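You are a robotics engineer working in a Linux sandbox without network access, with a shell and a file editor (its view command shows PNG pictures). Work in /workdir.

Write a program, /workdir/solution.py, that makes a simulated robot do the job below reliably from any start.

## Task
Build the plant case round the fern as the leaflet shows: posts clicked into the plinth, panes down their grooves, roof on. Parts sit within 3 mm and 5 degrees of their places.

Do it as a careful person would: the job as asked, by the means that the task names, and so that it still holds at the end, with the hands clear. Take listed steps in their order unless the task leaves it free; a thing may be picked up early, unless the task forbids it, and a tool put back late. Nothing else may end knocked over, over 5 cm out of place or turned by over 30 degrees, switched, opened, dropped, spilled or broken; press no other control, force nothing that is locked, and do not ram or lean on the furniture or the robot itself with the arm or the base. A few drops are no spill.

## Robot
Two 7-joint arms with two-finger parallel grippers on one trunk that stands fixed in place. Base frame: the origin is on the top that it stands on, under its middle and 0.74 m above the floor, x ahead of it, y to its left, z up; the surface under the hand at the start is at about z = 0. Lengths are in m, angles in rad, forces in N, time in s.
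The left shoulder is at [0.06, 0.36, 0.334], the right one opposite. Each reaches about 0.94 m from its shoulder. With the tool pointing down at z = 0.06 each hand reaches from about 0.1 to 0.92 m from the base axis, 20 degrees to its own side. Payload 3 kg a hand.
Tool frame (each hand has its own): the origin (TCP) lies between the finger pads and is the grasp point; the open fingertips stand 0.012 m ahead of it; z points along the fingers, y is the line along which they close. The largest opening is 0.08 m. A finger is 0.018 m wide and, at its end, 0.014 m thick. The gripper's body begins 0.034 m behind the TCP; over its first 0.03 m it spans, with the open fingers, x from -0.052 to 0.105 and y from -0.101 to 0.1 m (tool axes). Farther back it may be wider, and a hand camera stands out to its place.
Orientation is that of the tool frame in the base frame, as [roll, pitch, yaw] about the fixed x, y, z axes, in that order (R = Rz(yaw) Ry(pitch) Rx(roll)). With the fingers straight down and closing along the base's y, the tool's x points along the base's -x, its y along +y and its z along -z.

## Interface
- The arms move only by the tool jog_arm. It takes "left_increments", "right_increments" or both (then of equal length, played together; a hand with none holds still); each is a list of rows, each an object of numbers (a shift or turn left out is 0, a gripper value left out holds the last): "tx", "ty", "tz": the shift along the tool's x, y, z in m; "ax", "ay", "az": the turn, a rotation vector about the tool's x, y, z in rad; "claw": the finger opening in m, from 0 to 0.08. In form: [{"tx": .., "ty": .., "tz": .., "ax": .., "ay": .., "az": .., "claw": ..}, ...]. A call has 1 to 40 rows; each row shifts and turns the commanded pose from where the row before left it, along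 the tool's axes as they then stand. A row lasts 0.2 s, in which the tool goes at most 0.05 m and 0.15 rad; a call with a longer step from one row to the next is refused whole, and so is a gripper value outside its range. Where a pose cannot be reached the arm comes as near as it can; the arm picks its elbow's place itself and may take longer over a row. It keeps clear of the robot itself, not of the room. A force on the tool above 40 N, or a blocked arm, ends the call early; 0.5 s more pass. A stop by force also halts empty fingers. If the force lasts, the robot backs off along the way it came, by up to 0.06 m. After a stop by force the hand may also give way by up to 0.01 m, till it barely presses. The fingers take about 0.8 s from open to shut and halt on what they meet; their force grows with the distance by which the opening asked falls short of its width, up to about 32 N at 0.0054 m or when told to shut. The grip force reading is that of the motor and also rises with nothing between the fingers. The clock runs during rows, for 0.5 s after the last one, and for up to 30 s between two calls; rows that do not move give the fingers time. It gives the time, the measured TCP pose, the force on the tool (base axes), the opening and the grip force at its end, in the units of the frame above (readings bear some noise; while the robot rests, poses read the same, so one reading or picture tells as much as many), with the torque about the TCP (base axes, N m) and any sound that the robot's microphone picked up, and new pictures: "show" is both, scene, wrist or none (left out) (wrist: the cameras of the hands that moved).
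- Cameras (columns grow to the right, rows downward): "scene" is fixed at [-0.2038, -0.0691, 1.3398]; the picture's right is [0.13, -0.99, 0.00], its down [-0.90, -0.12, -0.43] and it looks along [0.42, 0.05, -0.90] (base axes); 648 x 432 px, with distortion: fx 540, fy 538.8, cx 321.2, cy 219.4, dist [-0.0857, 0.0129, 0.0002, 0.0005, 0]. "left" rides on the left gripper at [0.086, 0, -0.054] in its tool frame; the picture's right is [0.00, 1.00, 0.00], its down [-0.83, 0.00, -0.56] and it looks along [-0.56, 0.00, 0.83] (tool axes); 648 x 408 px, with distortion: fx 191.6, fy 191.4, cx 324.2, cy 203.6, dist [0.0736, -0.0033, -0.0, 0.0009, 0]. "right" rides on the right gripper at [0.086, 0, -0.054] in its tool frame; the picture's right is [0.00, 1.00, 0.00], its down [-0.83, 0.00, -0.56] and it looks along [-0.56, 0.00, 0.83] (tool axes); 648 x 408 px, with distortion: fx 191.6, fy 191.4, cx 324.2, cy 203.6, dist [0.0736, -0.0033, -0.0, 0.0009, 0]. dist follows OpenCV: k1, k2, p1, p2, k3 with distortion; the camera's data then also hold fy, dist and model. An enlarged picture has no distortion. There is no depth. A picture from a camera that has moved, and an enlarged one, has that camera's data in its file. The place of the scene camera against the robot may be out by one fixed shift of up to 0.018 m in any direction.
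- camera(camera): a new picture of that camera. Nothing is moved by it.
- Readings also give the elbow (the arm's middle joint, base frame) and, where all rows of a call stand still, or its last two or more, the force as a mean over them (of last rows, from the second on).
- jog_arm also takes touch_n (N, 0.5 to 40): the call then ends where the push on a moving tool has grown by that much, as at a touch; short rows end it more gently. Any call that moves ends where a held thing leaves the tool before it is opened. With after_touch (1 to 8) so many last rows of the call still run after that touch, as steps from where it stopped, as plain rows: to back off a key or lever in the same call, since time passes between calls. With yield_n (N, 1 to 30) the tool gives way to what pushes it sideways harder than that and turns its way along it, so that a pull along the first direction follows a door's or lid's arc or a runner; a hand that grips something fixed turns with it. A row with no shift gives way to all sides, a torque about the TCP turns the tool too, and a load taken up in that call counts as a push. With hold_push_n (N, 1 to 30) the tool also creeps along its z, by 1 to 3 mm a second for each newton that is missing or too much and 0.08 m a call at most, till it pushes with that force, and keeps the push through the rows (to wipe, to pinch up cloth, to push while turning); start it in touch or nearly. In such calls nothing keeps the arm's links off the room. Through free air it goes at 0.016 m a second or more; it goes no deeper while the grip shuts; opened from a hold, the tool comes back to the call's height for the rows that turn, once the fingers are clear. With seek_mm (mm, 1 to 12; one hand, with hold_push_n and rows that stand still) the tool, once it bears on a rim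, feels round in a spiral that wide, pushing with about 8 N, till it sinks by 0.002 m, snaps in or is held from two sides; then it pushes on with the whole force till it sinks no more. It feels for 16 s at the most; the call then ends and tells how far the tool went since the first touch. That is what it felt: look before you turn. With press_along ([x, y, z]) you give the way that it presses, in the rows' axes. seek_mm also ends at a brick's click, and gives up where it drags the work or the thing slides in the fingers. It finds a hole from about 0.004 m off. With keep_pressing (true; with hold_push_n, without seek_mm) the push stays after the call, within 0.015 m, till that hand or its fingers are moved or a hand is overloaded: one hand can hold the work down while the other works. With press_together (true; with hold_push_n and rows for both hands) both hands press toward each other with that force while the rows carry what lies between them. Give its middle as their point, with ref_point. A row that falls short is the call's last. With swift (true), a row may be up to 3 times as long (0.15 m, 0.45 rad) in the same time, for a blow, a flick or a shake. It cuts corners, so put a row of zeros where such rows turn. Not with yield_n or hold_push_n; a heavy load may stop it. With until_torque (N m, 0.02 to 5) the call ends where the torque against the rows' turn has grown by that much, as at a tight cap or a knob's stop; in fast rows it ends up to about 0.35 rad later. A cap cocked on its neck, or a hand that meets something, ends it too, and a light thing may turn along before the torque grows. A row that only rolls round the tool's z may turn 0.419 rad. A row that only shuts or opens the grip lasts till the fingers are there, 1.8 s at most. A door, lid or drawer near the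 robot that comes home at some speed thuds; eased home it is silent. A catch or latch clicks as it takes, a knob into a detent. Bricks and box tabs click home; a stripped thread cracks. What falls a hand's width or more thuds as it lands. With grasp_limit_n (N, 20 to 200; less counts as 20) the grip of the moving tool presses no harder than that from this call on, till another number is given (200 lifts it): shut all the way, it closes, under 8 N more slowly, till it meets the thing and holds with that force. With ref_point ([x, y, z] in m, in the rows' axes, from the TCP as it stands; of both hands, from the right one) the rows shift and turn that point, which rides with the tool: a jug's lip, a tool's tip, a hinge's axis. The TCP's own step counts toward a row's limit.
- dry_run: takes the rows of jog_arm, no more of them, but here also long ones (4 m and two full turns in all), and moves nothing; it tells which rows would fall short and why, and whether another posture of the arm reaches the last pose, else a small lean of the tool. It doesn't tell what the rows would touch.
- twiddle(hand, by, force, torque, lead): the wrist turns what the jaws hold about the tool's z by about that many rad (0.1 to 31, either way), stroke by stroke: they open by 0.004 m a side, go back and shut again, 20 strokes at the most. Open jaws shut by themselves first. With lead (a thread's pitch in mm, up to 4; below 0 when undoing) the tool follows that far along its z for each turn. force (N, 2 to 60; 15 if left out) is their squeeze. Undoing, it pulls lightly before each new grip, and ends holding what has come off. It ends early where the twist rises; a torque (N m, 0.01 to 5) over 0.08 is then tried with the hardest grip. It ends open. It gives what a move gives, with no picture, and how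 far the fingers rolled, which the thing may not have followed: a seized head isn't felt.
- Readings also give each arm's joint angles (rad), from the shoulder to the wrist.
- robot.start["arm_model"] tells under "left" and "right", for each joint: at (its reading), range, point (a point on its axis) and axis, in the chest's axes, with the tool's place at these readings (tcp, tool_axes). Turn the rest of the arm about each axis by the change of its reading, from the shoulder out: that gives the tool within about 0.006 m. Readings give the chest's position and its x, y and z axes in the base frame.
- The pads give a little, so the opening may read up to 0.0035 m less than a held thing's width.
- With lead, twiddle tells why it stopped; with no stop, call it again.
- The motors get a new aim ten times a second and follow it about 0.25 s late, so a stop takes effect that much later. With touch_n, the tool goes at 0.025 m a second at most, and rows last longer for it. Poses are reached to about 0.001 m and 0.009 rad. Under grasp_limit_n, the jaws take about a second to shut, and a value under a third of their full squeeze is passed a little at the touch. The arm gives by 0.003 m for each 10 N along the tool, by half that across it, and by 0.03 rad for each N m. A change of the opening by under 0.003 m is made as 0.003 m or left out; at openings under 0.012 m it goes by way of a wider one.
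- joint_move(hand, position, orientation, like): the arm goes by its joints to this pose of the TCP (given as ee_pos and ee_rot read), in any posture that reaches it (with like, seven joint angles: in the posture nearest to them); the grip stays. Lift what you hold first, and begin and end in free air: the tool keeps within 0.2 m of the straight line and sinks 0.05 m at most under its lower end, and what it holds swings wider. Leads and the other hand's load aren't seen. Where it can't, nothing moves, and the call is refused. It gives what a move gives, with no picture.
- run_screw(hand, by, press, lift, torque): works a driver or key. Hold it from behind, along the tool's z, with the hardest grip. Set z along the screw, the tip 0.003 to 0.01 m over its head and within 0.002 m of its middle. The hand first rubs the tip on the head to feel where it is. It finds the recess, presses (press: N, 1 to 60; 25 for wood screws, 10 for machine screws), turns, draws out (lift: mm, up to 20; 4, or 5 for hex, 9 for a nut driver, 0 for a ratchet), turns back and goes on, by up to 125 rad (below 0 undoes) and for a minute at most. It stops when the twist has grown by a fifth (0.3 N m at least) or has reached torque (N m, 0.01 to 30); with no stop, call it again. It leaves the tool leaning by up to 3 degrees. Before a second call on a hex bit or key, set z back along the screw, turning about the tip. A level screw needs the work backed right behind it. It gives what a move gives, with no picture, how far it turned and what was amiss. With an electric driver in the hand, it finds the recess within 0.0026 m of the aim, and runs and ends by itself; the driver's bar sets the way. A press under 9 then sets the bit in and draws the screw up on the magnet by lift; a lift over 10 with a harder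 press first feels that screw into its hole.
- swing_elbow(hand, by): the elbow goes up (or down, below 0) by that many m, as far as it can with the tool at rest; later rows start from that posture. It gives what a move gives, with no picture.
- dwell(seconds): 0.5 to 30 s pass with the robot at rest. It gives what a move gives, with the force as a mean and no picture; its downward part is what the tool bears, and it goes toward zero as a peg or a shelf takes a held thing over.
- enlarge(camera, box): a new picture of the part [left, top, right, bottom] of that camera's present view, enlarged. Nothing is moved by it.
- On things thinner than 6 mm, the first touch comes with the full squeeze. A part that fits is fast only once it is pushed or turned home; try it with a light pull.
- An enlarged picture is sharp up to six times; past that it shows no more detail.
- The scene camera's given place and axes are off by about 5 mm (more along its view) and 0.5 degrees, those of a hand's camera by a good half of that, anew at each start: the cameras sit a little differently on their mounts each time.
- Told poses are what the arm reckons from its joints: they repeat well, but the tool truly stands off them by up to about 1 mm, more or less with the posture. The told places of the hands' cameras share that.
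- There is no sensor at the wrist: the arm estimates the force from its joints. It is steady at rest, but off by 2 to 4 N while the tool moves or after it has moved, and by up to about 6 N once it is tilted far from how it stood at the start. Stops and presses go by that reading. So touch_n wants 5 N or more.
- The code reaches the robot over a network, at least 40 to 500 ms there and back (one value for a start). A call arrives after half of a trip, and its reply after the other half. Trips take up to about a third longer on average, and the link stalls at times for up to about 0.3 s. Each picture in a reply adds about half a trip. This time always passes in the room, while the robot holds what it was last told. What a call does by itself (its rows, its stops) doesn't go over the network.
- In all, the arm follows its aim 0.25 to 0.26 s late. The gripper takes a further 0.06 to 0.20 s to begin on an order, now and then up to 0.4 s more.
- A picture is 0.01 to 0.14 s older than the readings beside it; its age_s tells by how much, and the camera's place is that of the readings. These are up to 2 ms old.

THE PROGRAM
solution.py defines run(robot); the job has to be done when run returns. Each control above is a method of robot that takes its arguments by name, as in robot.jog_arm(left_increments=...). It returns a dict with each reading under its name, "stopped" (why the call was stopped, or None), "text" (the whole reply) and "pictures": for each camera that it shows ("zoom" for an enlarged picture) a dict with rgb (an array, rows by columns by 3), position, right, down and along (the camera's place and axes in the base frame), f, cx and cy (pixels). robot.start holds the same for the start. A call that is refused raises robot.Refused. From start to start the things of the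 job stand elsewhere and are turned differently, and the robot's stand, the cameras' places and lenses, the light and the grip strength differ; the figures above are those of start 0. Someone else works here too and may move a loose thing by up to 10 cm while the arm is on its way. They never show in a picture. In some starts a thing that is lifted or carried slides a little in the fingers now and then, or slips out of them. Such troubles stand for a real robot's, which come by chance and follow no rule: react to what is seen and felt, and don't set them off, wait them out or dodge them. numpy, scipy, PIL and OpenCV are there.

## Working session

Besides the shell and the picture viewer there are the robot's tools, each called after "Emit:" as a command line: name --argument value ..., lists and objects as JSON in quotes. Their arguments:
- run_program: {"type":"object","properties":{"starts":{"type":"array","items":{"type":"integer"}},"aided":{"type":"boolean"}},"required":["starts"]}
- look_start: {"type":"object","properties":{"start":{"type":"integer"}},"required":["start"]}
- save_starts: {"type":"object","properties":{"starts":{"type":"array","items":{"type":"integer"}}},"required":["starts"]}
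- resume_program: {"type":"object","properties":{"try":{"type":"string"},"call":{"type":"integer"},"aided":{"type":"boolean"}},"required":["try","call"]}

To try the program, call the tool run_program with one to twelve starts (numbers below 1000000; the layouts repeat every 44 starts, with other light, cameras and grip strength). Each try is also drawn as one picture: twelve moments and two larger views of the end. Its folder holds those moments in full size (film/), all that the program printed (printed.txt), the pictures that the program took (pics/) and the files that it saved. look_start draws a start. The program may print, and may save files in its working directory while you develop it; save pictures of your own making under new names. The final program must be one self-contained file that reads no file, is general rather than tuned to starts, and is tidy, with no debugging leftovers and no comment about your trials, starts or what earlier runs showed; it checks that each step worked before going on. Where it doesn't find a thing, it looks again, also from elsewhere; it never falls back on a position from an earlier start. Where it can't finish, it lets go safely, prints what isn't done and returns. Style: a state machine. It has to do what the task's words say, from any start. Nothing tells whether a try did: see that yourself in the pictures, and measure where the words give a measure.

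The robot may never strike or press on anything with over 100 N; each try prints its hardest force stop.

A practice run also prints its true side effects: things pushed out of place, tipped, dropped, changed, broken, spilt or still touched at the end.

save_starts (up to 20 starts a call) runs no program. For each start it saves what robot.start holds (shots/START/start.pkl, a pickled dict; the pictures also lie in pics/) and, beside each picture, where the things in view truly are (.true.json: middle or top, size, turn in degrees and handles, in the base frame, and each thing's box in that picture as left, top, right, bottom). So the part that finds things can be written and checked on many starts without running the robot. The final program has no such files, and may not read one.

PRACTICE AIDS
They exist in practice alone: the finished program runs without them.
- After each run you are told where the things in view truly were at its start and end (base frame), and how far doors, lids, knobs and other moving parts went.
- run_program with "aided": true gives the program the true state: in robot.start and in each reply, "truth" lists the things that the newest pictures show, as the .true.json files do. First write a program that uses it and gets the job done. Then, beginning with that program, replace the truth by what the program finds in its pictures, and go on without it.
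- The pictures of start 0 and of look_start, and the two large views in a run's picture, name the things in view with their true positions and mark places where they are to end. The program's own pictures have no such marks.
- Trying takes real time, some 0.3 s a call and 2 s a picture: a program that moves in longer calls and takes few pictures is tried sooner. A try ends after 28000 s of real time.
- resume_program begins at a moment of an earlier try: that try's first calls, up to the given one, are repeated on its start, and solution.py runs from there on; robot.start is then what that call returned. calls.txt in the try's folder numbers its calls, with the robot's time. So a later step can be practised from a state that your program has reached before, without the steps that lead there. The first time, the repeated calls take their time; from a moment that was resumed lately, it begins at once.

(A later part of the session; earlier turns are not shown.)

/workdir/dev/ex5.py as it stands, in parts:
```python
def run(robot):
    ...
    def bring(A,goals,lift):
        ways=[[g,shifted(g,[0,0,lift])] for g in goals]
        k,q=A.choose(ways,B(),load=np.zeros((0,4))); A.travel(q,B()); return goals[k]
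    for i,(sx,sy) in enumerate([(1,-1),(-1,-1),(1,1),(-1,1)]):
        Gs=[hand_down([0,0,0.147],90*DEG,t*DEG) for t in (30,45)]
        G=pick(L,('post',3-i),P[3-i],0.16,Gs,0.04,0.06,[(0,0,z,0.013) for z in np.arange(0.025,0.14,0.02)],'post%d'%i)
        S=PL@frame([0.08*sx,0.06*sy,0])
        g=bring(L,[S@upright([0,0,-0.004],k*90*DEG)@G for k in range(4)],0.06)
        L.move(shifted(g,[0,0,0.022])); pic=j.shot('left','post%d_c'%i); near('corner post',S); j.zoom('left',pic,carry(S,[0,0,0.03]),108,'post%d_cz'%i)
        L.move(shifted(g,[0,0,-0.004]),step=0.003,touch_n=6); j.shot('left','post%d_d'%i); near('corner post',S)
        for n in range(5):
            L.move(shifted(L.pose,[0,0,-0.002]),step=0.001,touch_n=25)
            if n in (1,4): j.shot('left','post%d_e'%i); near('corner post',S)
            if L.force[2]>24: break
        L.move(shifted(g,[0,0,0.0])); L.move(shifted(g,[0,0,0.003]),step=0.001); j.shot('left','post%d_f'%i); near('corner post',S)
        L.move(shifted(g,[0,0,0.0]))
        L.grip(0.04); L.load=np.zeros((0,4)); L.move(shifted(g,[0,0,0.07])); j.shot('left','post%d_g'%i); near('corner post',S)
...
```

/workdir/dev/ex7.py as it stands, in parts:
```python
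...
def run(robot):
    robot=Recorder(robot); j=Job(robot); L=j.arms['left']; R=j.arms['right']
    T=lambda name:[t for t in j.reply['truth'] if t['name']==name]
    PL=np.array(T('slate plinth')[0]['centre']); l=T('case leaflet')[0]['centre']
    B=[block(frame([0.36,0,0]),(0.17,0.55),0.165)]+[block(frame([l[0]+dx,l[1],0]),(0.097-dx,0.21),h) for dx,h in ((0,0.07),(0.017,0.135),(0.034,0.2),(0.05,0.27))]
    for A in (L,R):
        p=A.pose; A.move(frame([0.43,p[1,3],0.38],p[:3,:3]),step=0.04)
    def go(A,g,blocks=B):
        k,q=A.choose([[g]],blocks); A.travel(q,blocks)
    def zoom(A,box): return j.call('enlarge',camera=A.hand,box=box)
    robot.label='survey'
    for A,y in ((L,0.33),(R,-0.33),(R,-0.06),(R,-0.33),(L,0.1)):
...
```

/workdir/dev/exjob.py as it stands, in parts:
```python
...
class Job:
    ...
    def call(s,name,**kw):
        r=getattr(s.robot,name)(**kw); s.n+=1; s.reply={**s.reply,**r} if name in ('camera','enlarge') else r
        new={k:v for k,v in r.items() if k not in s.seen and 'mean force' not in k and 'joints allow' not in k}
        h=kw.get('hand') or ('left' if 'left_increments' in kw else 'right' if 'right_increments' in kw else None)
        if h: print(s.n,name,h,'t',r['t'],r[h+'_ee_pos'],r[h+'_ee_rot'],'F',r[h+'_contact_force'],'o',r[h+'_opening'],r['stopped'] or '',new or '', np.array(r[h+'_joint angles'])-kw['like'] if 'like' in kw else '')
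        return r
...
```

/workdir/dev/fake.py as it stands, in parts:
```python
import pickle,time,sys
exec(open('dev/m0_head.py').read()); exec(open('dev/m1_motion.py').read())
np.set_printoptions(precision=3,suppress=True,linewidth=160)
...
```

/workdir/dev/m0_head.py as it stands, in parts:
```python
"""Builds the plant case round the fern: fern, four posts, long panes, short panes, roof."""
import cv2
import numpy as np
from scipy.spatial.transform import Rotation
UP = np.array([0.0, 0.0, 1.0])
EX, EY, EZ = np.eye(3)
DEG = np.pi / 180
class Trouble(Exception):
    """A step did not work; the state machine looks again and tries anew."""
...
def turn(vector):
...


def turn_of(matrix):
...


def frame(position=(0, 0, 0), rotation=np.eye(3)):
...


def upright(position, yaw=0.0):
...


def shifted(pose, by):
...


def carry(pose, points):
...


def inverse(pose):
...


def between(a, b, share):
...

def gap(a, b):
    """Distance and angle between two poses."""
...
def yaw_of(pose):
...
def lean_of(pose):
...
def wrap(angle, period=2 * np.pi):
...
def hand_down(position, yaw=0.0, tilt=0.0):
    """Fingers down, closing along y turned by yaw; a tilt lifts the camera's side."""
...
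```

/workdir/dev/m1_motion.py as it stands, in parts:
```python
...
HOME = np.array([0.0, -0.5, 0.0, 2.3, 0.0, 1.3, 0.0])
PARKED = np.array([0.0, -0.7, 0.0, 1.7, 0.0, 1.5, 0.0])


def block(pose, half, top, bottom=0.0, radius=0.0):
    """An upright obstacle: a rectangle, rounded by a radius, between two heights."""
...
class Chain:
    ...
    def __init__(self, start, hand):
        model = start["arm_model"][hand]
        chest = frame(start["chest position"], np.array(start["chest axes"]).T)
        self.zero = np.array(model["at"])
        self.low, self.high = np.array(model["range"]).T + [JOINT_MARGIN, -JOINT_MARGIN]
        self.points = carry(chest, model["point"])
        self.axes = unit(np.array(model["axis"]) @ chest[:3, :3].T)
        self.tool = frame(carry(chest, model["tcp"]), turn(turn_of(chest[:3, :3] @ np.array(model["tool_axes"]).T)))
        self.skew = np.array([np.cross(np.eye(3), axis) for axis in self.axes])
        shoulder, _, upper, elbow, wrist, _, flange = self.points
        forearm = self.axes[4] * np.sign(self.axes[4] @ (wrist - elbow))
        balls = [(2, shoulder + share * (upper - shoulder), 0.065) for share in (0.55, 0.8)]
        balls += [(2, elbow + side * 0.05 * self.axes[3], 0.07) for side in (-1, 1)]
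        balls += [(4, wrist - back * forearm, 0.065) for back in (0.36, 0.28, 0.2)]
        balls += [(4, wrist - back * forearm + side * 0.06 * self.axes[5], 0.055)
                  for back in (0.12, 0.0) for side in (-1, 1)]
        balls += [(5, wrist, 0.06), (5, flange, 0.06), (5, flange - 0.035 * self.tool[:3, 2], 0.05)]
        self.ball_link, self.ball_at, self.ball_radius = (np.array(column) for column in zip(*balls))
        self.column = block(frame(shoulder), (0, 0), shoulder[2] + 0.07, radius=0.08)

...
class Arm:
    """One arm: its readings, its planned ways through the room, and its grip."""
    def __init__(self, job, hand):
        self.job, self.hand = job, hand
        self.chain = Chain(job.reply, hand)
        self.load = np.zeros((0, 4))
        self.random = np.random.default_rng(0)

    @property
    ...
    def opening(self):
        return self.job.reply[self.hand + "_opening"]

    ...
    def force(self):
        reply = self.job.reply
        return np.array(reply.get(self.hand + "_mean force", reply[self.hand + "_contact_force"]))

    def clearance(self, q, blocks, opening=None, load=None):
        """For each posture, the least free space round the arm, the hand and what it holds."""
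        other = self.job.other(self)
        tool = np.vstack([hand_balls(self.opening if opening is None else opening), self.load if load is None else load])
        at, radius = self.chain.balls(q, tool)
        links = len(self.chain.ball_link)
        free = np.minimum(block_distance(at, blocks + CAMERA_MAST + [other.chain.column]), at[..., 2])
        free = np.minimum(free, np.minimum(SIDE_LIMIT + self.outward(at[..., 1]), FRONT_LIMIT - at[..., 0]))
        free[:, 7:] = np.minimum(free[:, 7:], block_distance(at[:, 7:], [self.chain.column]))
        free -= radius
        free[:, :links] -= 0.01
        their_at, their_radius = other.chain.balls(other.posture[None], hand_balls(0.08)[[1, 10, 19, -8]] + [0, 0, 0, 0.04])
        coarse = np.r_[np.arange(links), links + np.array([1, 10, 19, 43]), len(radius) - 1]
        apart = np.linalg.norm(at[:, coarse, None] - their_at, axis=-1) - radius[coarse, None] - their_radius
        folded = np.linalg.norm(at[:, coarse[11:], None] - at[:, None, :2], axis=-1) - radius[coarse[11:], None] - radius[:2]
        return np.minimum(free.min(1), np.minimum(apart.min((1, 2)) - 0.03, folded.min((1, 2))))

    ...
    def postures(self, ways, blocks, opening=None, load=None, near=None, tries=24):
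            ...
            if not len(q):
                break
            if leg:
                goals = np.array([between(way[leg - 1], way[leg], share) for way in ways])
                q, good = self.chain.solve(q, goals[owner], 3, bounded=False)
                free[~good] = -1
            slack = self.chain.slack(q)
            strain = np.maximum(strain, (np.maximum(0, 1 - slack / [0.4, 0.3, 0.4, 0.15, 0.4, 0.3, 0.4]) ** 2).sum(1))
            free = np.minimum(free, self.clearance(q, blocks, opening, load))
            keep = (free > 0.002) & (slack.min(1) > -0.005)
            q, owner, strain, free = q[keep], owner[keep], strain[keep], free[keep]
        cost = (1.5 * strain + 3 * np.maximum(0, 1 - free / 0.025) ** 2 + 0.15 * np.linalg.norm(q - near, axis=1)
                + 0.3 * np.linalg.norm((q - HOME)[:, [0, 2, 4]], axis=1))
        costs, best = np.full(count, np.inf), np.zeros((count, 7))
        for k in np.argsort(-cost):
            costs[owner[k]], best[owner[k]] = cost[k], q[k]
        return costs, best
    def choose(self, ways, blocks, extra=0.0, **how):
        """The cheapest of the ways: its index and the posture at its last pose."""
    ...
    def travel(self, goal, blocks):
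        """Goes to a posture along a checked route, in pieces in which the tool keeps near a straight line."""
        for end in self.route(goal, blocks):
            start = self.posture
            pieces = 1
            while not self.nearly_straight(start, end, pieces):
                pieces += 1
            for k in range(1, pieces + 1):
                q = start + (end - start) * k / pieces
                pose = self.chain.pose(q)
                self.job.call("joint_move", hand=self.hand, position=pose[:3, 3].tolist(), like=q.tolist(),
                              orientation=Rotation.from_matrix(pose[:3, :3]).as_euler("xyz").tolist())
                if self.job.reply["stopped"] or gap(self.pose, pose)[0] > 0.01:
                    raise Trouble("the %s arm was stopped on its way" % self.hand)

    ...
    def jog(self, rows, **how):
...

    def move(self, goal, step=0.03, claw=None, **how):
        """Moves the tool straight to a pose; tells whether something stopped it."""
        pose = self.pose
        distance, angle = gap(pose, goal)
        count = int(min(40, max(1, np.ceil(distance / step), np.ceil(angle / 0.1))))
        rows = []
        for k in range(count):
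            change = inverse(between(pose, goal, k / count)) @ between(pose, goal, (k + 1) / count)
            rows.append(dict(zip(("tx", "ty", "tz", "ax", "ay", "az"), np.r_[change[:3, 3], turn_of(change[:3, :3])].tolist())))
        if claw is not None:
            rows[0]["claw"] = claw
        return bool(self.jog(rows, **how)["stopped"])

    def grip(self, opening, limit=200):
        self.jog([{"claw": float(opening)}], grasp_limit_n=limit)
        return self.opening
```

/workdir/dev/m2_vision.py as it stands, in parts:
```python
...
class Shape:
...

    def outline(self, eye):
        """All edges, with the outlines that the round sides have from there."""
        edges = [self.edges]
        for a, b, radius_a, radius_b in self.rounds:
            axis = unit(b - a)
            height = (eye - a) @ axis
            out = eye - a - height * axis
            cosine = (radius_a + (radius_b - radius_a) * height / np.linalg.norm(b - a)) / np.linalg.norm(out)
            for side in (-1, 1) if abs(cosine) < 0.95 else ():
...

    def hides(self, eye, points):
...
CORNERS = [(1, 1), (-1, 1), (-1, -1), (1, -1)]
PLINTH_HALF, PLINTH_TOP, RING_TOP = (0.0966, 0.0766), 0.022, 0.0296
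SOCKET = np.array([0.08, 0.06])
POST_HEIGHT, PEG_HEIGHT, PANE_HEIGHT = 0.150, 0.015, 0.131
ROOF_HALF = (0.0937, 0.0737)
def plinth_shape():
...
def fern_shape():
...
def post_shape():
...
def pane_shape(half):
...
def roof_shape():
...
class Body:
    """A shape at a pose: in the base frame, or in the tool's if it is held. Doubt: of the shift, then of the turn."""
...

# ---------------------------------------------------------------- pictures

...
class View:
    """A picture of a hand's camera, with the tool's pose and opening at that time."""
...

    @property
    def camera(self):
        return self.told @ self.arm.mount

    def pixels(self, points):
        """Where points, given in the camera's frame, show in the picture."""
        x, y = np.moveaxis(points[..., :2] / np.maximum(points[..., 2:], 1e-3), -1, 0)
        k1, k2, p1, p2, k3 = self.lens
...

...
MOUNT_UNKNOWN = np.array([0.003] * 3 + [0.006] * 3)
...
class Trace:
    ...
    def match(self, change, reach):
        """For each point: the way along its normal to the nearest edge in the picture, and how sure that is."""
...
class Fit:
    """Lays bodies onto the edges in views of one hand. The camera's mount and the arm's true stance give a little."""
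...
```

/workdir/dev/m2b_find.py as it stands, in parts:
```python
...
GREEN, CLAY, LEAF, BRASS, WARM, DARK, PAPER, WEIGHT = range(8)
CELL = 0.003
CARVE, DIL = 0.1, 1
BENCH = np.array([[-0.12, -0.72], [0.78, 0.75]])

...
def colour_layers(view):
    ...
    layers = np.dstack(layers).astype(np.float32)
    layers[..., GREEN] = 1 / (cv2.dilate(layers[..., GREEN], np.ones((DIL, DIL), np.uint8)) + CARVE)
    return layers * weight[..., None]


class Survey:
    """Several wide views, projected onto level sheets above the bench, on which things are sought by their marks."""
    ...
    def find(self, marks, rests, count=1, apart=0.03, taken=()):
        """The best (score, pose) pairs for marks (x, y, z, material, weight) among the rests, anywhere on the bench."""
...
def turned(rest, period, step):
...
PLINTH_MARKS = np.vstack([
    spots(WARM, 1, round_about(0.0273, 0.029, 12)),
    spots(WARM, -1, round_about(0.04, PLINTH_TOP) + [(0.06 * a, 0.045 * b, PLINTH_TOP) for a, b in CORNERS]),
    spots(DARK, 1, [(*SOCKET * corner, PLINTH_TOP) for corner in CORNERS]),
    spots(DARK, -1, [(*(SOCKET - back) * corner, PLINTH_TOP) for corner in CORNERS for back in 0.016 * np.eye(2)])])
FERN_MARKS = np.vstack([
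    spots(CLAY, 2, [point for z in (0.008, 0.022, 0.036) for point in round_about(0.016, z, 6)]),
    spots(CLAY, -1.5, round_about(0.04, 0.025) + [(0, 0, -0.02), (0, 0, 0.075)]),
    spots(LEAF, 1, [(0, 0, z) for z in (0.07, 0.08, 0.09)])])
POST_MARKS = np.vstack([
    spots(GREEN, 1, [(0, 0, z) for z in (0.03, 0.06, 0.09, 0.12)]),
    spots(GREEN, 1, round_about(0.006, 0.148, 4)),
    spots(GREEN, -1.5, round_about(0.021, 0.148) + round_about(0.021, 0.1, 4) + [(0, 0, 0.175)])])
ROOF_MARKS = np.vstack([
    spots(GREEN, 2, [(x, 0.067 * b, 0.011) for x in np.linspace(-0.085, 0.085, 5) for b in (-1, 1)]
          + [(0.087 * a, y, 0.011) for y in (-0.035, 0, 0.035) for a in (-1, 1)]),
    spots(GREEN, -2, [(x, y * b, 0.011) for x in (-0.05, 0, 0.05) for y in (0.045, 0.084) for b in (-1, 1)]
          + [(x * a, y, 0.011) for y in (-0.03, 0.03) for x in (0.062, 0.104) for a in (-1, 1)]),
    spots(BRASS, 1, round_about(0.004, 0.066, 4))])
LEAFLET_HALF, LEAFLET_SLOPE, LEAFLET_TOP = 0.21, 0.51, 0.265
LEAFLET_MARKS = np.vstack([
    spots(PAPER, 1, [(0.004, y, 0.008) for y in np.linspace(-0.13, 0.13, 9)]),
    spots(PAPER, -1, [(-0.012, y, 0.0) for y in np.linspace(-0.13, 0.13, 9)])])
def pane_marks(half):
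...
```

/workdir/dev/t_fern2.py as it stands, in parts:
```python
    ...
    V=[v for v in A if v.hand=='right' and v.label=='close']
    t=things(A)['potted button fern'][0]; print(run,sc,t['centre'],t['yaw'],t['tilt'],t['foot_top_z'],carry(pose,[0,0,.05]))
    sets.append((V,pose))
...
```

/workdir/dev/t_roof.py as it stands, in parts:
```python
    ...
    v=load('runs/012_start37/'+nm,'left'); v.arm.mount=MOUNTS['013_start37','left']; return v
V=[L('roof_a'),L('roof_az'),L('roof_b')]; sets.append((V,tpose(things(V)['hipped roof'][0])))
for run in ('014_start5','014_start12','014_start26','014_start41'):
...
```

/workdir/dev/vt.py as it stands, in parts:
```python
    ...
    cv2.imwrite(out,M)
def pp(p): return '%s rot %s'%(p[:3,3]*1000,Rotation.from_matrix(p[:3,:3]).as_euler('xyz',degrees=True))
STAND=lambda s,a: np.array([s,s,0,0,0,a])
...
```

```bash
cd /workdir && python3 - <<'EOF'
p='dev/m1_motion.py'; s=open(p).read()
s=s.replace("""        self.load = np.zeros((0, 4))
        self.random = np.random.default_rng(0)
""","""        self.aim = self.pose            # the commanded pose
        self.mount = np.eye(4)          # how the camera truly sits, against its told place
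        self.load = NO_LOAD
        self.random = np.random.default_rng(0)
""")
s=s.replace("""PARKED = np.array([0.0, -0.7, 0.0, 1.7, 0.0, 1.5, 0.0])
""","""PARKED = np.array([0.0, -0.7, 0.0, 1.7, 0.0, 1.5, 0.0])
NO_LOAD = np.zeros((0, 4))
BOARD = 0.009
""")
s=s.replace("""    @property
    def force(self):
        reply = self.job.reply
        return np.array(reply.get(self.hand + "_mean force", reply[self.hand + "_contact_force"]))

    def clearance(self, q, blocks, opening=None, load=None):
""","""    def clearance(self, q, blocks, opening=None, load=None, their_posture=None):
""")
s=s.replace("[other.chain.column]), at[..., 2])","[other.chain.column]), at[..., 2] - BOARD)")
s=s.replace("""        their_at, their_radius = other.chain.balls(other.posture[None],""","""        their_posture = other.posture if their_posture is None else their_posture
        their_at, their_radius = other.chain.balls(their_posture[None],""")
s=s.replace("self.clearance(q, blocks, opening, load))","self.clearance(q, blocks, opening, load, PARKED))")
s=s.replace("""                if self.job.reply["stopped"] or gap(self.pose, pose)[0] > 0.01:
                    raise""","""                self.aim = pose
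                if self.job.reply["stopped"] or gap(self.pose, pose)[0] > 0.01:
                    self.aim = self.pose
                    raise""")
i=s.index("    def move(self, goal")
s=s[:i]+'''    def move(self, goal, step=0.03, **how):
        """Moves the tool straight to a pose; tells whether it got there."""
        start = self.aim
        distance, angle = gap(start, goal)
        count = int(min(40, max(1, np.ceil(distance / step), np.ceil(angle / 0.12))))
        rows = []
        for k in range(count):
            change = inverse(between(start, goal, k / count)) @ between(start, goal, (k + 1) / count)
            values = np.r_[change[:3, 3], turn_of(change[:3, :3])].round(6)
            rows.append(dict(zip(("tx", "ty", "tz", "ax", "ay", "az"), values.tolist())))
        self.aim = goal
        stopped = self.jog(rows, **how)["stopped"]
        if stopped:
            line = goal[:3, 3] - start[:3, 3]
            self.aim = between(start, goal, (self.pose - start)[:3, 3] @ line / max(line @ line, 1e-8))
        distance, angle = gap(self.pose, self.aim)
        if distance > 0.006 or angle > 0.05:
            self.aim = self.pose
            return False
        return not stopped

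    def lift(self, height, step=0.02, **how):
        return self.move(shifted(self.aim, UP * height), step, **how)

    def steer(self, held, target):
        """Brings a pose that rides with the tool to a target, as finely as the arm can; tiny turns only unsettle it."""
        spin = target[:3, :3] @ (self.pose @ held)[:3, :3].T
        if np.linalg.norm(turn_of(spin)) > 0.005:
            self.move(frame(target[:3, 3], spin @ (self.aim @ held)[:3, :3]) @ inverse(held), 0.02)
        for _ in range(5):
            miss = (target - self.pose @ held)[:3, 3]
            if np.hypot(*miss[:2]) < 0.0003 and abs(miss[2]) < 0.0012:
                break
            self.move(shifted(self.aim, miss), 0.02)

    def grip(self, opening):
        self.jog([{"claw": float(opening)}])
        return self.opening
'''
open(p,'w').write(s)
p='dev/m2_vision.py'; s=open(p).read()
s=s.replace('''    def outline(self, eye):''','''    def add(self, other, pose, edges=True):
        """Takes in another shape at a pose; without its edges it only hides."""
        for normals, offsets in other.solids:
            normals = normals @ pose[:3, :3].T
            self.solids.append((normals, offsets + normals @ pose[:3, 3]))
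        if edges:
            self.edges = np.vstack([self.edges, carry(pose, other.edges)])

    def outline(self, eye):''')
open(p,'w').write(s)
p='dev/m2b_find.py'; s=open(p).read()
s=s.replace("CARVE, DIL = 0.1, 1\n","CARVE = 0.1             # green counts by its harmonic mean, so one view that misses it carves it away\n")
s=s.replace("1 / (cv2.dilate(layers[..., GREEN], np.ones((DIL, DIL), np.uint8)) + CARVE)","1 / (layers[..., GREEN] + CARVE)")
open(p,'w').write(s)
p='dev/m0_head.py'; s=open(p).read()
s=s.replace('import cv2\n','from dataclasses import dataclass\nfrom itertools import product\n\nimport cv2\n',1)
open(p,'w').write(s)
EOF
cat > dev/m3_parts.py <<'EOF'


# ---------------------------------------------------------------- the parts

@dataclass(eq=False)
class Kind:
    """A kind of part. Its frame has the origin under its middle and z along its height."""
    name: str
    shape: Shape
    size: tuple         # half length, half width, height
    period: int         # degrees about z after which it is the same again
    marks: np.ndarray
    rests: list         # the ways in which it may stand or lie
    least_score: float
    grips: list         # (the tool's pose in its frame, what that grip costs)
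    opening: float      # of the fingers round it
    width: float        # of what the fingers hold
    seats: list         # in the plinth's frame
    depth: float        # how far it sinks into a seat

    @property
    def corners(self):
        x, y, z = self.size
        return np.array(list(product((-x, x), (-y, y), (0, z))))

    @property
    def balls(self):
        """Middles of balls of BALL radius that fill it."""
        x, y, z = self.size
        spans = [np.linspace(-half, half, 1 + int(np.ceil(half / 0.014))) for half in np.maximum(np.array([x, y, z / 2]) - 0.01, 0)]
        return np.array(list(product(*spans))) + UP * z / 2


BALL = 0.016
LYING = turn(EY * 90 * DEG)
FERN = Kind("fern", fern_shape(), (0.0275, 0.0275, 0.101), 15, FERN_MARKS,
            [frame(UP * 0.004)] + turned(frame(UP * 0.028, LYING), 360, 15), 0.5,
            [(hand_down(UP * 0.042, 0, 65 * DEG), 0.0)], 0.08, 0.0542, [frame(UP * PLINTH_TOP)], 0.0076)
POST = Kind("post", post_shape(), (0.009, 0.009, POST_HEIGHT), 90, POST_MARKS, [frame(UP * 0.012)], 0.5,
            [(hand_down(UP * 0.135, 0, tilt * DEG), cost) for tilt, cost in ((25, 0.0), (45, 0.5), (0, 0.5))],
            0.04, 0.018, [frame([*SOCKET * corner, PLINTH_TOP - PEG_HEIGHT]) for corner in CORNERS], PEG_HEIGHT)
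LONG_PANE, SHORT_PANE = (
    Kind(name, pane_shape(half), (half, 0.004, PANE_HEIGHT), 180, pane_marks(half), turned(frame(UP * BOARD), 180, 5), score,
         [(hand_down(UP * 0.123), 0.0)], 0.03, 0.008,
         [upright(side * np.array(offset) + UP * PLINTH_TOP, yaw) for side in (1, -1)], POST_HEIGHT - PEG_HEIGHT)
    for name, half, score, offset, yaw in (("long pane", 0.0745, 0.62, (0, SOCKET[1], 0), 0.0),
                                           ("short pane", 0.0545, 0.5, (SOCKET[0], 0, 0), 90 * DEG)))
ROOF = Kind("roof", roof_shape(), (*ROOF_HALF, 0.076), 180, ROOF_MARKS, turned(frame(UP * BOARD), 180, 4), 0.55,
            [(hand_down(UP * 0.066, 90 * DEG), 0.0)], 0.05, 0.022, [frame(UP * POST_HEIGHT)], 0.007)
KINDS = [FERN, POST, LONG_PANE, SHORT_PANE, ROOF]       # in the leaflet's order


def room_taken(kind, pose, margin=0.0):
    """The upright block round a part."""
    level = upright(pose[:3, 3] * [1, 1, 0], np.arctan2(*pose[1::-1, np.argmin(np.abs(pose[2, ::2])) * 2]))
    corners = carry(inverse(level) @ pose, kind.corners)
    low, high = corners.min(0), corners.max(0)
    return block(level @ frame((low + high) / 2), (high - low)[:2] / 2, high[2], radius=margin)


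def doubt(across, up, lean, spin):
    return np.array([across, across, up, lean * DEG, lean * DEG, spin * DEG])


def nearest_turn(kind, pose, like):
    """Of the poses in which the part looks as it does at this one, the one that is nearest to another."""
    twist = yaw_of(inverse(pose) @ like)
    return pose @ upright((0, 0, 0), twist if kind is FERN else twist - wrap(twist, kind.period * DEG))


class Part(Body):
    def __init__(self, kind, pose):
        super().__init__(kind.shape, pose)
        self.kind, self.seat = kind, None
EOF
cat > dev/m4_job.py <<'EOF'


# ---------------------------------------------------------------- the job

STATIONS = [((0.34, 0.33, 0.34), 22), ((0.46, 0.25, 0.36), 38), ((0.33, 0.06, 0.34), 15)]     # left hand: place, tilt
UNKNOWN = [block(frame([0.36, 0, 0]), (0.2, 0.55), 0.24)]
HOVER = 0.006           # a part is lined up this far over its seat's mouth
HELD_DOUBT = np.array([0.002, 0.0005, 0.002, 1 * DEG, 3 * DEG, 1 * DEG])
MOST_TROUBLES = 14


def leaflet_blocks(x, y, half):
    """Steps that cover the leaflet, which leans back from its foot at x."""
    return [block(frame([x + 0.1 + LEAFLET_SLOPE * low, y, 0]), (0.11, half), low + 0.045) for low in np.arange(0, 0.26, 0.045)]


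class Job:
    """The state machine: each state is a method that returns the next one."""

    def __init__(self, robot):
        self.robot, self.reply = robot, robot.start
        self.arms = [Arm(self, hand) for hand in ("left", "right")]
        self.eyes = {arm: View(robot.start["pictures"][arm.hand], arm) for arm in self.arms}
        self.room = leaflet_blocks(0.49, 0, 0.3)
        self.plinth = None
        self.loose, self.built, self.calibrated = [], [], []
        self.arm = self.part = self.grasp = None
        self.troubles = self.misses = 0
        self.heard = []
        self.random = np.random.default_rng(0)

    def run(self):
        state = self.begin
        while state:
            try:
                state = state()
            except (Trouble, self.robot.Refused) as trouble:
                print("%s: %s" % (state.__name__, trouble))
                self.troubles += 1
                state = self.recover if self.troubles < MOST_TROUBLES else self.give_up

    # ------------------------------------------------------------ helpers

    def call(self, name, **arguments):
        reply = getattr(self.robot, name)(**arguments)
        self.reply = {**self.reply, **reply}
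        if reply.get("heard"):
            self.heard.append(reply["heard"])
        return reply

    def other(self, arm):
        return self.arms[arm is self.arms[0]]

    def open_seats(self, kind):
        return [seat for seat in kind.seats if not any(part.seat is seat for part in self.built)]

    def obstacles(self, without=None):
        if self.plinth is None:
            return self.room + UNKNOWN
        blocks = self.room + [block(self.plinth.pose, PLINTH_HALF, RING_TOP)]
        blocks += [room_taken(part.kind, self.plinth.pose @ part.seat) for part in self.built]
        for part in self.loose:
            if part is not without:
                blocks.append(room_taken(part.kind, part.pose))
                if part.kind in (POST, LONG_PANE, SHORT_PANE):
                    blocks.append(blocks[-1][:5] + [0.018, 0.0, 0.037])      # its rack
        return blocks

    def go(self, arm, posture, blocks):
        """One arm works at a time; the other waits high up."""
        idle = self.other(arm)
        if np.abs(idle.posture - PARKED).max() > 0.15:
            idle.travel(PARKED, blocks)
        arm.travel(posture, blocks)

    def look(self, arm, points=None):
        """A new picture from the hand's camera, enlarged to show the points."""
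        if points is not None:
            eye = self.eyes[arm]
            pixels = eye.pixels(carry(inverse(arm.pose @ inverse(eye.tool) @ eye.camera), points))
            low, high = np.clip(pixels.min(0), 0, eye.size), np.clip(pixels.max(0), 0, eye.size)
            share = max(1 / 6, ((high - low + 16) / eye.size).max())
            if share < 0.85:
                corner = np.clip((low + high - share * eye.size) / 2, 0, (1 - share) * eye.size)
                box = np.r_[corner, corner + share * eye.size].astype(int).tolist()
                return View(self.call("enlarge", camera=arm.hand, box=box)["pictures"]["zoom"], arm)
        return View(self.call("camera", camera=arm.hand)["pictures"][arm.hand], arm)

    def case(self, spread):
        """The plinth with what is built on it, as one body."""
        shape = plinth_shape()
        for part in self.built:
            shape.add(part.shape, part.seat, edges=part.kind is POST)
        return Body(shape, self.plinth.pose, doubt(spread, 0.0005, 0.1, spread * 500))

    def case_corners(self):
        top = POST_HEIGHT if len(self.built) > 1 else PLINTH_TOP
        return carry(self.plinth.pose, [(*np.multiply(PLINTH_HALF, corner), z) for corner in CORNERS for z in (0, top)])

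    def holds(self):
        return self.part is not None and self.part.held and abs(self.arm.opening - self.part.kind.width) < 0.004

    # ------------------------------------------------------------ looking round

    def begin(self):
        for arm in self.arms:
            arm.move(frame([0.43, arm.pose[1, 3], 0.38], arm.aim[:3, :3]), 0.04)
        return self.survey

    def survey(self):
        """Looks over the bench from several places, and finds the plinth and the parts that are still to go in."""
        views, blocks = [], self.room + UNKNOWN
        for arm in self.arms:
            if arm is self.arm and self.holds():
                continue
            for (x, y, z), tilt in STATIONS:
                place = [x, y if arm.hand == "left" else -y, z] + self.random.uniform(-1, 1, 3) * [0.03, 0.04, 0.01] * bool(self.troubles)
                ways = [[hand_down(place, yaw * DEG, tilt * DEG)] for yaw in (0, -20, 20)]
                self.go(arm, arm.choose(ways, blocks, np.array([0, 1, 1]))[1], blocks)
                views.append(self.look(arm))
        survey = Survey(views)
        if self.plinth is None:
            self.find_room(survey)
        self.find_plinth(survey)
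        if len(self.calibrated) < len(self.arms):
            self.find_parts(survey)
            for arm in self.arms[::-1]:
                if arm not in self.calibrated:
                    self.calibrate(arm)
            survey = Survey(views)
        self.find_parts(survey)
        return self.carry_over if self.holds() else self.approach

    def find_room(self, survey):
        nearby = [block(frame(), (0.44, 1), 1)] + [block(frame([0, y, 0]), (1, 0.4), 1) for y in (-0.6, 0.6)]
        score, pose = survey.find(LEAFLET_MARKS, [frame()], taken=nearby)[0]
        if score > 0.6:
            self.room = leaflet_blocks(*pose[:2, 3], LEAFLET_HALF + 0.08)
        roof = survey.find(ROOF.marks, ROOF.rests)[0][1]
        self.room.append(block(frame([0.65, max(0.55, roof[1, 3] + 0.23), 0]), (0.05, 0.07), 0.6, radius=0.085))    # the plant's corner

    def find_plinth(self, survey):
        if not self.built:
            score, pose = survey.find(PLINTH_MARKS, turned(frame(), 180, 3))[0]
            if score < 0.5:
                raise Trouble("the plinth is not to be seen")
            self.plinth = Body(plinth_shape(), pose)

    def find_parts(self, survey):
        found, taken = [], [block(self.plinth.pose, PLINTH_HALF, 1)] if self.built else []
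        for kind in (ROOF, LONG_PANE, SHORT_PANE, POST, FERN):
            count = len(self.open_seats(kind)) - (self.holds() and self.part.kind is kind)
            for score, pose in survey.find(kind.marks, kind.rests, count, taken=taken) if count else ():
                TRACE('found', kind.name, score, pose)
                if score > kind.least_score:
                    found.append(Part(kind, pose))
                    taken.append(room_taken(kind, pose, 0.012))
        self.loose = found

    def calibrate(self, arm):
        """Rolls the hand over the plinth: the three views tell how the camera truly sits on it."""
        above = self.plinth.pose[:3, 3] + UP * 0.15
        ways = [[hand_down(above, (middle + roll) * DEG) for roll in (110, 0, -110)] for middle in range(-60, 61, 30)]
        self.go(arm, arm.choose(ways, self.obstacles())[1], self.obstacles())
        views = [self.look(arm, self.case_corners())]
        for _ in range(2):
            arm.move(arm.aim @ upright((0, 0, 0), -110 * DEG))
            views.append(self.look(arm, self.case_corners()))
        for spread in (0.005, 0.002):
            case = self.case(spread)
            arm.mount = arm.mount @ Fit(views, [case], mount_doubt=MOUNT_UNKNOWN * spread / 0.005).run().mount_change
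            self.plinth.pose = case.pose
        TRACE('calibrated', arm.hand, case, arm.mount)
        if case.support < 0.3:
            arm.mount = np.eye(4)
            raise Trouble("the plinth is not where it was seen")
        self.calibrated.append(arm)

    # ------------------------------------------------------------ taking a part

    @staticmethod
    def standoff(kind, tool):
        """From where the hand comes to a grip, and where it goes from it."""
        return tool @ frame(-EZ * 0.06) if kind is FERN else shifted(tool, UP * 0.07)

    def seat_ways(self, kind, grip):
        """For each open seat and each turn of the part in it: the seat, the part's pose there and the tool's way."""
        ways = []
        for seat, yaw in product(self.open_seats(kind), range(0, 360, kind.period)):
            pose = self.plinth.pose @ seat @ upright((0, 0, 0), yaw * DEG)
            tool = pose @ grip
            ways.append((seat, pose, [self.standoff(kind, tool), tool, shifted(tool, UP * (kind.depth + 0.03))]))
        return ways

    def plan(self, kind):
        """The cheapest way to take a part of this kind and seat it: arm, part, grip and posture."""
        best = (np.inf, None)
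        for tries in (16, 96):
            for arm, (grip, extra) in product(self.arms, kind.grips):
                how = dict(opening=kind.opening, load=NO_LOAD, tries=tries)
                extra += arm.postures([way for _, _, way in self.seat_ways(kind, grip)], self.obstacles(), near=HOME, **how)[0].min()
                for part in self.loose:
                    if part.kind is kind and extra < best[0]:
                        poses = [part.pose @ upright((0, 0, 0), yaw * DEG) for yaw in range(0, 360, kind.period)]
                        ways = [[shifted(pose @ grip, UP * 0.05), pose @ grip, self.standoff(kind, pose @ grip)] for pose in poses]
                        costs, postures = arm.postures(ways, self.obstacles(part), **how)
                        if lean_of(part.pose) > 30 * DEG:
                            costs += [10 * abs(way[1][2, 1]) for way in ways]
                        k = np.argmin(costs)
                        if costs[k] + extra < best[0]:
                            best = (costs[k] + extra, (arm, part, poses[k], grip, postures[k]))
            if best[1]:
                TRACE('plan', kind.name, best[1][0].hand, best[0])
                return best[1]
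        raise Trouble("no arm can take the %s and seat it" % kind.name)

    def approach(self):
        """Brings the hand up to the next part."""
        kind = next((kind for kind in KINDS if self.open_seats(kind)), None)
        if kind is None:
            return self.finish
        if not any(part.kind is kind for part in self.loose):
            raise Trouble("no %s is to be seen" % kind.name)
        self.arm, self.part, pose, self.grasp, posture = self.plan(kind)
        self.part.pose = pose
        self.go(self.arm, posture, self.obstacles())
        self.arm.grip(kind.opening)
        return self.sight

    def sight(self):
        """Measures the part from close by, till the hand stands right before it."""
        arm, part = self.arm, self.part
        others = [other for other in self.loose if other is not part]
        for attempt in range(4):
            views = [self.look(arm, carry(part.pose, part.kind.corners * [1.2, 1.2, 1]))]
            self.measure(part, views, others, attempt == 0)
            TRACE('sight', part)
            if part.support < 0.25:
                raise Trouble("the %s is not where it was seen" % part.kind.name)
            goal = self.standoff(part.kind, part.pose @ self.grasp)
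            distance, angle = gap(arm.pose, goal)
            if not arm.move(goal, touch_n=10):
                raise Trouble("the hand met something before the %s" % part.kind.name)
            if distance < 0.006 and angle < 6 * DEG:
                break
        return self.take

    def measure(self, part, views, others, rough):
        """Fits a loose part to the views."""
        kind, first = part.kind, part.pose
        lying = lean_of(first) > 30 * DEG
        spin = 0 if kind is FERN and not lying else 6
        tries = []
        for twist in (0, -30, 30) if kind is POST and rough else (0,):
            body = Body(kind.shape, first @ upright((0, 0, 0), twist * DEG))
            for scale in (1, 0.4):
                up = 0.004 if kind in (FERN, ROOF) else 0.001
                body.doubt = scale * doubt(0.004, up, 8 if lying else 0.7, spin * (2 if kind is POST else 1))
                Fit(views, [body], others).run()
            tries.append(body)
        best = max(tries, key=lambda body: body.support)
        part.pose, part.support = nearest_turn(kind, best.pose, first), best.support

    def take(self):
        """Closes the fingers on the part and lifts it."""
        arm, part, kind = self.arm, self.part, self.part.kind
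        if not arm.move(part.pose @ self.grasp, 0.01, touch_n=8):
            raise Trouble("the hand met something at the %s" % kind.name)
        if abs(arm.grip(0.0) - kind.width) > 0.003:
            raise Trouble("the fingers did not close on the %s" % kind.name)
        self.loose.remove(part)
        part.pose, part.held, self.misses = inverse(self.grasp), True, 0
        arm.load = np.c_[carry(part.pose, kind.balls), np.full(len(kind.balls), BALL)]
        if not arm.lift(0.05, 0.0125) or not self.holds():
            raise Trouble("the %s did not come up" % kind.name)
        return self.carry_over

    # ------------------------------------------------------------ seating a part

    def carry_over(self):
        """Carries the part to above a seat."""
        arm, part = self.arm, self.part
        ways = self.seat_ways(part.kind, inverse(part.pose))
        farthest = np.array([-3 * np.linalg.norm(pose[:2, 3] - arm.chain.points[0, :2]) for _, pose, _ in ways])
        k, posture = arm.choose([way for _, _, way in ways], self.obstacles(), farthest, opening=part.kind.opening, load=NO_LOAD)
        part.seat, self.turned_seat = ways[k][0], inverse(self.plinth.pose) @ ways[k][1]
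        self.go(arm, posture, self.obstacles())
        return self.line_up

    def measure_both(self, spread):
        """Measures the case and the held part in the same pictures."""
        arm, part, kind = self.arm, self.part, self.part.kind
        if not self.holds():
            raise Trouble("the %s is no longer in the hand" % kind.name)
        views = [self.look(arm, np.vstack([self.case_corners(), carry(arm.pose @ part.pose, kind.corners)]))]
        if kind not in (FERN, ROOF):
            mouth = self.plinth.pose @ self.turned_seat @ frame(UP * kind.depth)
            ends = carry(mouth, [(side * kind.size[0], 0, 0) for side in (-1, 1)])
            views.append(self.look(arm, ends[np.argmax(ends @ arm.pose[:3, 0])] + 0.015 * np.vstack([np.eye(3), -np.eye(3)])))
        for scale in (1, 0.4):
            case = self.case(spread * scale)
            part.doubt = HELD_DOUBT * scale * (0.3 if kind is FERN else 1)
            FIT(Fit(views, [case, part]).run())
            self.plinth.pose = case.pose
        TRACE('both', case, part)
        if case.support < 0.2:
            raise Trouble("the case is not where it was seen")

    def over_seat(self, height):
        """The pose of the held part at this height over its seat."""
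        seat = shifted(self.plinth.pose @ self.turned_seat, UP * height)
        return nearest_turn(self.part.kind, seat, self.arm.pose @ self.part.pose)

    def height(self):
        """How far the held part is from sitting home."""
        return (self.arm.pose @ self.part.pose - self.over_seat(0))[2, 3]

    def line_up(self):
        """Brings the part just over its seat's mouth, by sight."""
        arm, part = self.arm, self.part
        self.measure_both(0.003)
        for _ in range(3):
            arm.steer(part.pose, self.over_seat(part.kind.depth + HOVER))
            self.measure_both(0.001)
            distance, angle = gap(arm.pose @ part.pose, self.over_seat(part.kind.depth + HOVER))
            if distance < 0.002 and angle < 1 * DEG:
                break
        aside = 0.001 * (self.misses // 2) * np.array([np.cos(2.4 * self.misses), np.sin(2.4 * self.misses), 0])
        arm.steer(part.pose, shifted(self.over_seat(part.kind.depth + HOVER), aside))
        return self.lower

    def lower(self):
        """Lets the part down into its seat by touch."""
        arm, kind = self.arm, self.part.kind
        self.heard.clear()
        arm.lift(-self.height() - 0.005, 0.004, touch_n=6)
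        TRACE('lowered', self.height())
        if not self.holds():
            raise Trouble("the %s has left the hand" % kind.name)
        if self.height() < 0.0035:
            return self.click if kind is POST else self.release
        self.misses += 1
        arm.lift(kind.depth + 2 * HOVER - self.height())
        if self.misses > 7:
            raise Trouble("the %s does not go in" % kind.name)
        return self.line_up

    def click(self):
        """Presses the post till it snaps in."""
        for force in (18, 26, 32):
            self.arm.lift(-0.016, 0.002, touch_n=force)
            if "snap" in " ".join(self.heard):
                return self.release
        raise Trouble("the post does not click")

    def release(self):
        arm, part = self.arm, self.part
        part.pose, part.held, arm.load = arm.pose @ part.pose, False, NO_LOAD
        arm.grip(part.kind.opening)
        arm.move(self.standoff(part.kind, arm.aim), 0.02)
        return self.check

    def check(self):
        """Looks whether the part sits in its seat."""
        arm, part, kind = self.arm, self.part, self.part.kind
        views = [self.look(arm, np.vstack([self.case_corners(), carry(part.pose, kind.corners)])),
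                 self.look(arm, carry(part.pose, kind.corners))]
        for scale in (1, 0.4):
            case = self.case(0.002 * scale)
            part.doubt = scale * doubt(0.002, 0.002, 1.5, 0 if kind is FERN else 1.5)
            FIT(Fit(views, [case, part]).run())
        seat = nearest_turn(kind, case.pose @ part.seat, part.pose)
        distance, angle = gap(part.pose, seat)
        TRACE('check', case, part, inverse(seat) @ part.pose)
        if part.support < 0.2 or distance > 0.003 or angle > 3 * DEG:
            raise Trouble("the %s does not sit in its seat" % kind.name)
        self.built.append(part)
        self.part = None
        return self.approach

    # ------------------------------------------------------------ trouble and the end

    def recover(self):
        """Gets the hand clear, with the part if it still holds it."""
        if self.arm:
            if not self.holds():
                if self.part:
                    self.part.held = False
                self.arm.load = NO_LOAD
                self.arm.grip(max(self.arm.opening, self.part.kind.opening if self.part else 0))
                self.part = None
            self.arm.lift(min(0.1, max(0.0, 0.34 - self.arm.pose[2, 3])))
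        return self.survey

    def give_up(self):
        print("not done:", ", ".join(kind.name for kind in KINDS for _ in self.open_seats(kind)))

    def finish(self):
        self.arm.travel(PARKED, self.obstacles())
        print("the case is built")


def run(robot):
    Job(robot).run()
EOF
cat > dev/rec.py <<'EOF'

# ---- development only: records pictures and calls
import pickle, time, sys
np.set_printoptions(precision=4,suppress=True,linewidth=200)
LOG=open('log.txt','w'); REC=[None]
def _pp(p): return '%s rot %s'%(np.round(p[:3,3]*1000,1),np.round(Rotation.from_matrix(p[:3,:3]).as_euler('xyz',degrees=True),2))
def _s(x):
    if isinstance(x,Body): return '<%s %s%s sup %.2f/%.0f>'%(x.kind.name if hasattr(x,'kind') else 'case','held ' if x.held else '',_pp(x.pose),x.support,x.seen)
    if isinstance(x,np.ndarray) and x.shape==(4,4): return _pp(x)
    if isinstance(x,(float,np.floating)): return '%.4f'%x
    return str(x)
NAMES={'fern':'potted button fern','post':'corner post','roof':'hipped roof','long pane':'long pane','short pane':'short pane','case':'slate plinth'}
def TRACE(*a):
    print('  #',*[_s(x) for x in a],file=LOG,flush=True)
    r=REC[0]
    for x in a:
        if isinstance(x,Body) and r.last.get('truth'):
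            k=getattr(x,'kind',None); P=r.job.arm.pose@x.pose if x.held else x.pose; c=carry(P,[0,0,k.size[2]/2 if k else .015])
            T=[t for t in r.last['truth'] if t['name']==NAMES[k.name if k else 'case']]
            if T:
                t=min(T,key=lambda t:np.linalg.norm(t['centre']-c))
                print('    truth',t['name'],t['centre'],'yaw',t['yaw'],'tilt',t['tilt'],'mine-true',np.round((c-t['centre'])*1000,1),'yaw %.1f tilt %.1f'%(yaw_of(P)/DEG,lean_of(P)/DEG),file=LOG,flush=True)
def FIT(f):
    r=REC[0]
    pickle.dump([(t.view.n,t.pixels,(lambda w,s:s*np.exp(-(w/t.sigma)**2/4))(*t.match(np.zeros(len(f.state)),3))) for t in f.last],open('f%03d.pkl'%r.n,'wb'))
    return f
_vi=View.__init__
def _vi2(s,*a): _vi(s,*a); s.n=REC[0].n
View.__init__=_vi2
class Recorder:
    def __init__(s,robot):
        s.robot=robot; s.start=robot.start; s.Refused=robot.Refused; s.last=dict(robot.start); s.n=0; s.job=None; REC[0]=s; s.seen={}
    def __getattr__(s,name):
        def call(**kw):
            f=sys._getframe(1); names=[]
            while f: names.append(f.f_code.co_name); f=f.f_back
            label=names[names.index('run')-1]
            s.n+=1
            try: r=getattr(s.robot,name)(**kw)
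            except s.Refused as e: print(s.n,label,name,'REFUSED',e,file=LOG,flush=True); s.n-=0; raise
            s.last={**s.last,**r}
            for cam,pic in (r.get('pictures') or {}).items():
                p=dict(pic); p['rgb']=cv2.imencode('.png',pic['rgb'][:,:,::-1])[1]; hand=kw.get('camera',cam); j=s.job
                state=dict(plinth=j.plinth and j.plinth.pose,part=j.part and (j.part.kind.name,j.part.pose,j.part.held),built=[(b.kind.name,b.seat) for b in j.built],loose=[(b.kind.name,b.pose) for b in j.loose])
                pickle.dump(dict(pic=p,hand=hand,label=label,state=state,mount=next((a.mount for a in j.arms if a.hand==hand),np.eye(4)),rep={k:v for k,v in s.last.items() if k not in('pictures','arm_model','text')}),open('v%03d.pkl'%s.n,'wb'))
            h=kw.get('hand') or ('left' if 'left_increments' in kw else 'right' if 'right_increments' in kw else None)
            how={k:v for k,v in kw.items() if k in('touch_n','box','camera','grasp_limit_n')}
            if h: print(s.n,label,name[:3],h,'t',r['t'],r[h+'_ee_pos'],r[h+'_ee_rot'],'F',r[h+'_contact_force'],'o',r[h+'_opening'],how or '',(r['stopped'] or '').split(';')[0][:130],'HEARD '+r['heard'] if r.get('heard') else '',file=LOG,flush=True)
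            else: print(s.n,label,name,how,'HEARD '+r['heard'] if r.get('heard') else '',file=LOG,flush=True)
            return r
        return call
_print=print
def print(*a,**k):
    _print(*a,**k)
    if 'file' not in k: _print('!!',*a,file=LOG,flush=True)
def run(robot):
    r=Recorder(robot); j=Job(r); r.job=j; j.run(); print('t',r.last['t'],'calls',r.n,'cpu %.0f'%time.process_time())
EOF
cat > build.sh <<'EOF'
#!/bin/bash
# build.sh dev -> solution.py with recorder ; build.sh final -> tidy
cd /workdir
if [ "$1" = final ]; then
  cat dev/m0_head.py dev/m1_motion.py dev/m2_vision.py dev/m2b_find.py dev/m3_parts.py dev/m4_job.py | python3 tools/strip.py > solution.py
else
  cat dev/m0_head.py dev/m1_motion.py dev/m2_vision.py dev/m2b_find.py dev/m3_parts.py dev/m4_job.py dev/rec.py > solution.py
fi
python3 -m py_compile solution.py && wc -l solution.py
EOF
chmod +x build.sh; tail -c 50 dev/m2_vision.py | xxd | tail -2; echo >> dev/m2_vision.py; sed -i 's/MOST_TROUBLES = 14/MOST_TROUBLES = 3/' dev/m4_job.py; ./build.sh dev; cd /tmp && python3 -c "
exec(open('/workdir/solution.py').read())
print([len(k.balls) for k in KINDS], room_taken(FERN,frame([.2,.1,.028],turn(UP*.5)@LYING)), room_taken(ROOF,upright([.2,.1,0],.3)))"
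```

```text
1403 solution.py
[36, 6, 30, 25, 126] [np.float64(0.24431791937546382), np.float64(0.12421098969951226), np.float64(0.5), np.float64(0.0505), np.float64(0.027499999999999997), 0.0, 0.0, np.float64(0.05550000000000001)] [np.float64(0.2), np.float64(0.1), np.float64(0.30000000000000004), np.float64(0.09369999999999999), np.float64(0.07369999999999999), 0.0, 0.0, np.float64(0.07599999999999998)]bash: xxd: command not found
```

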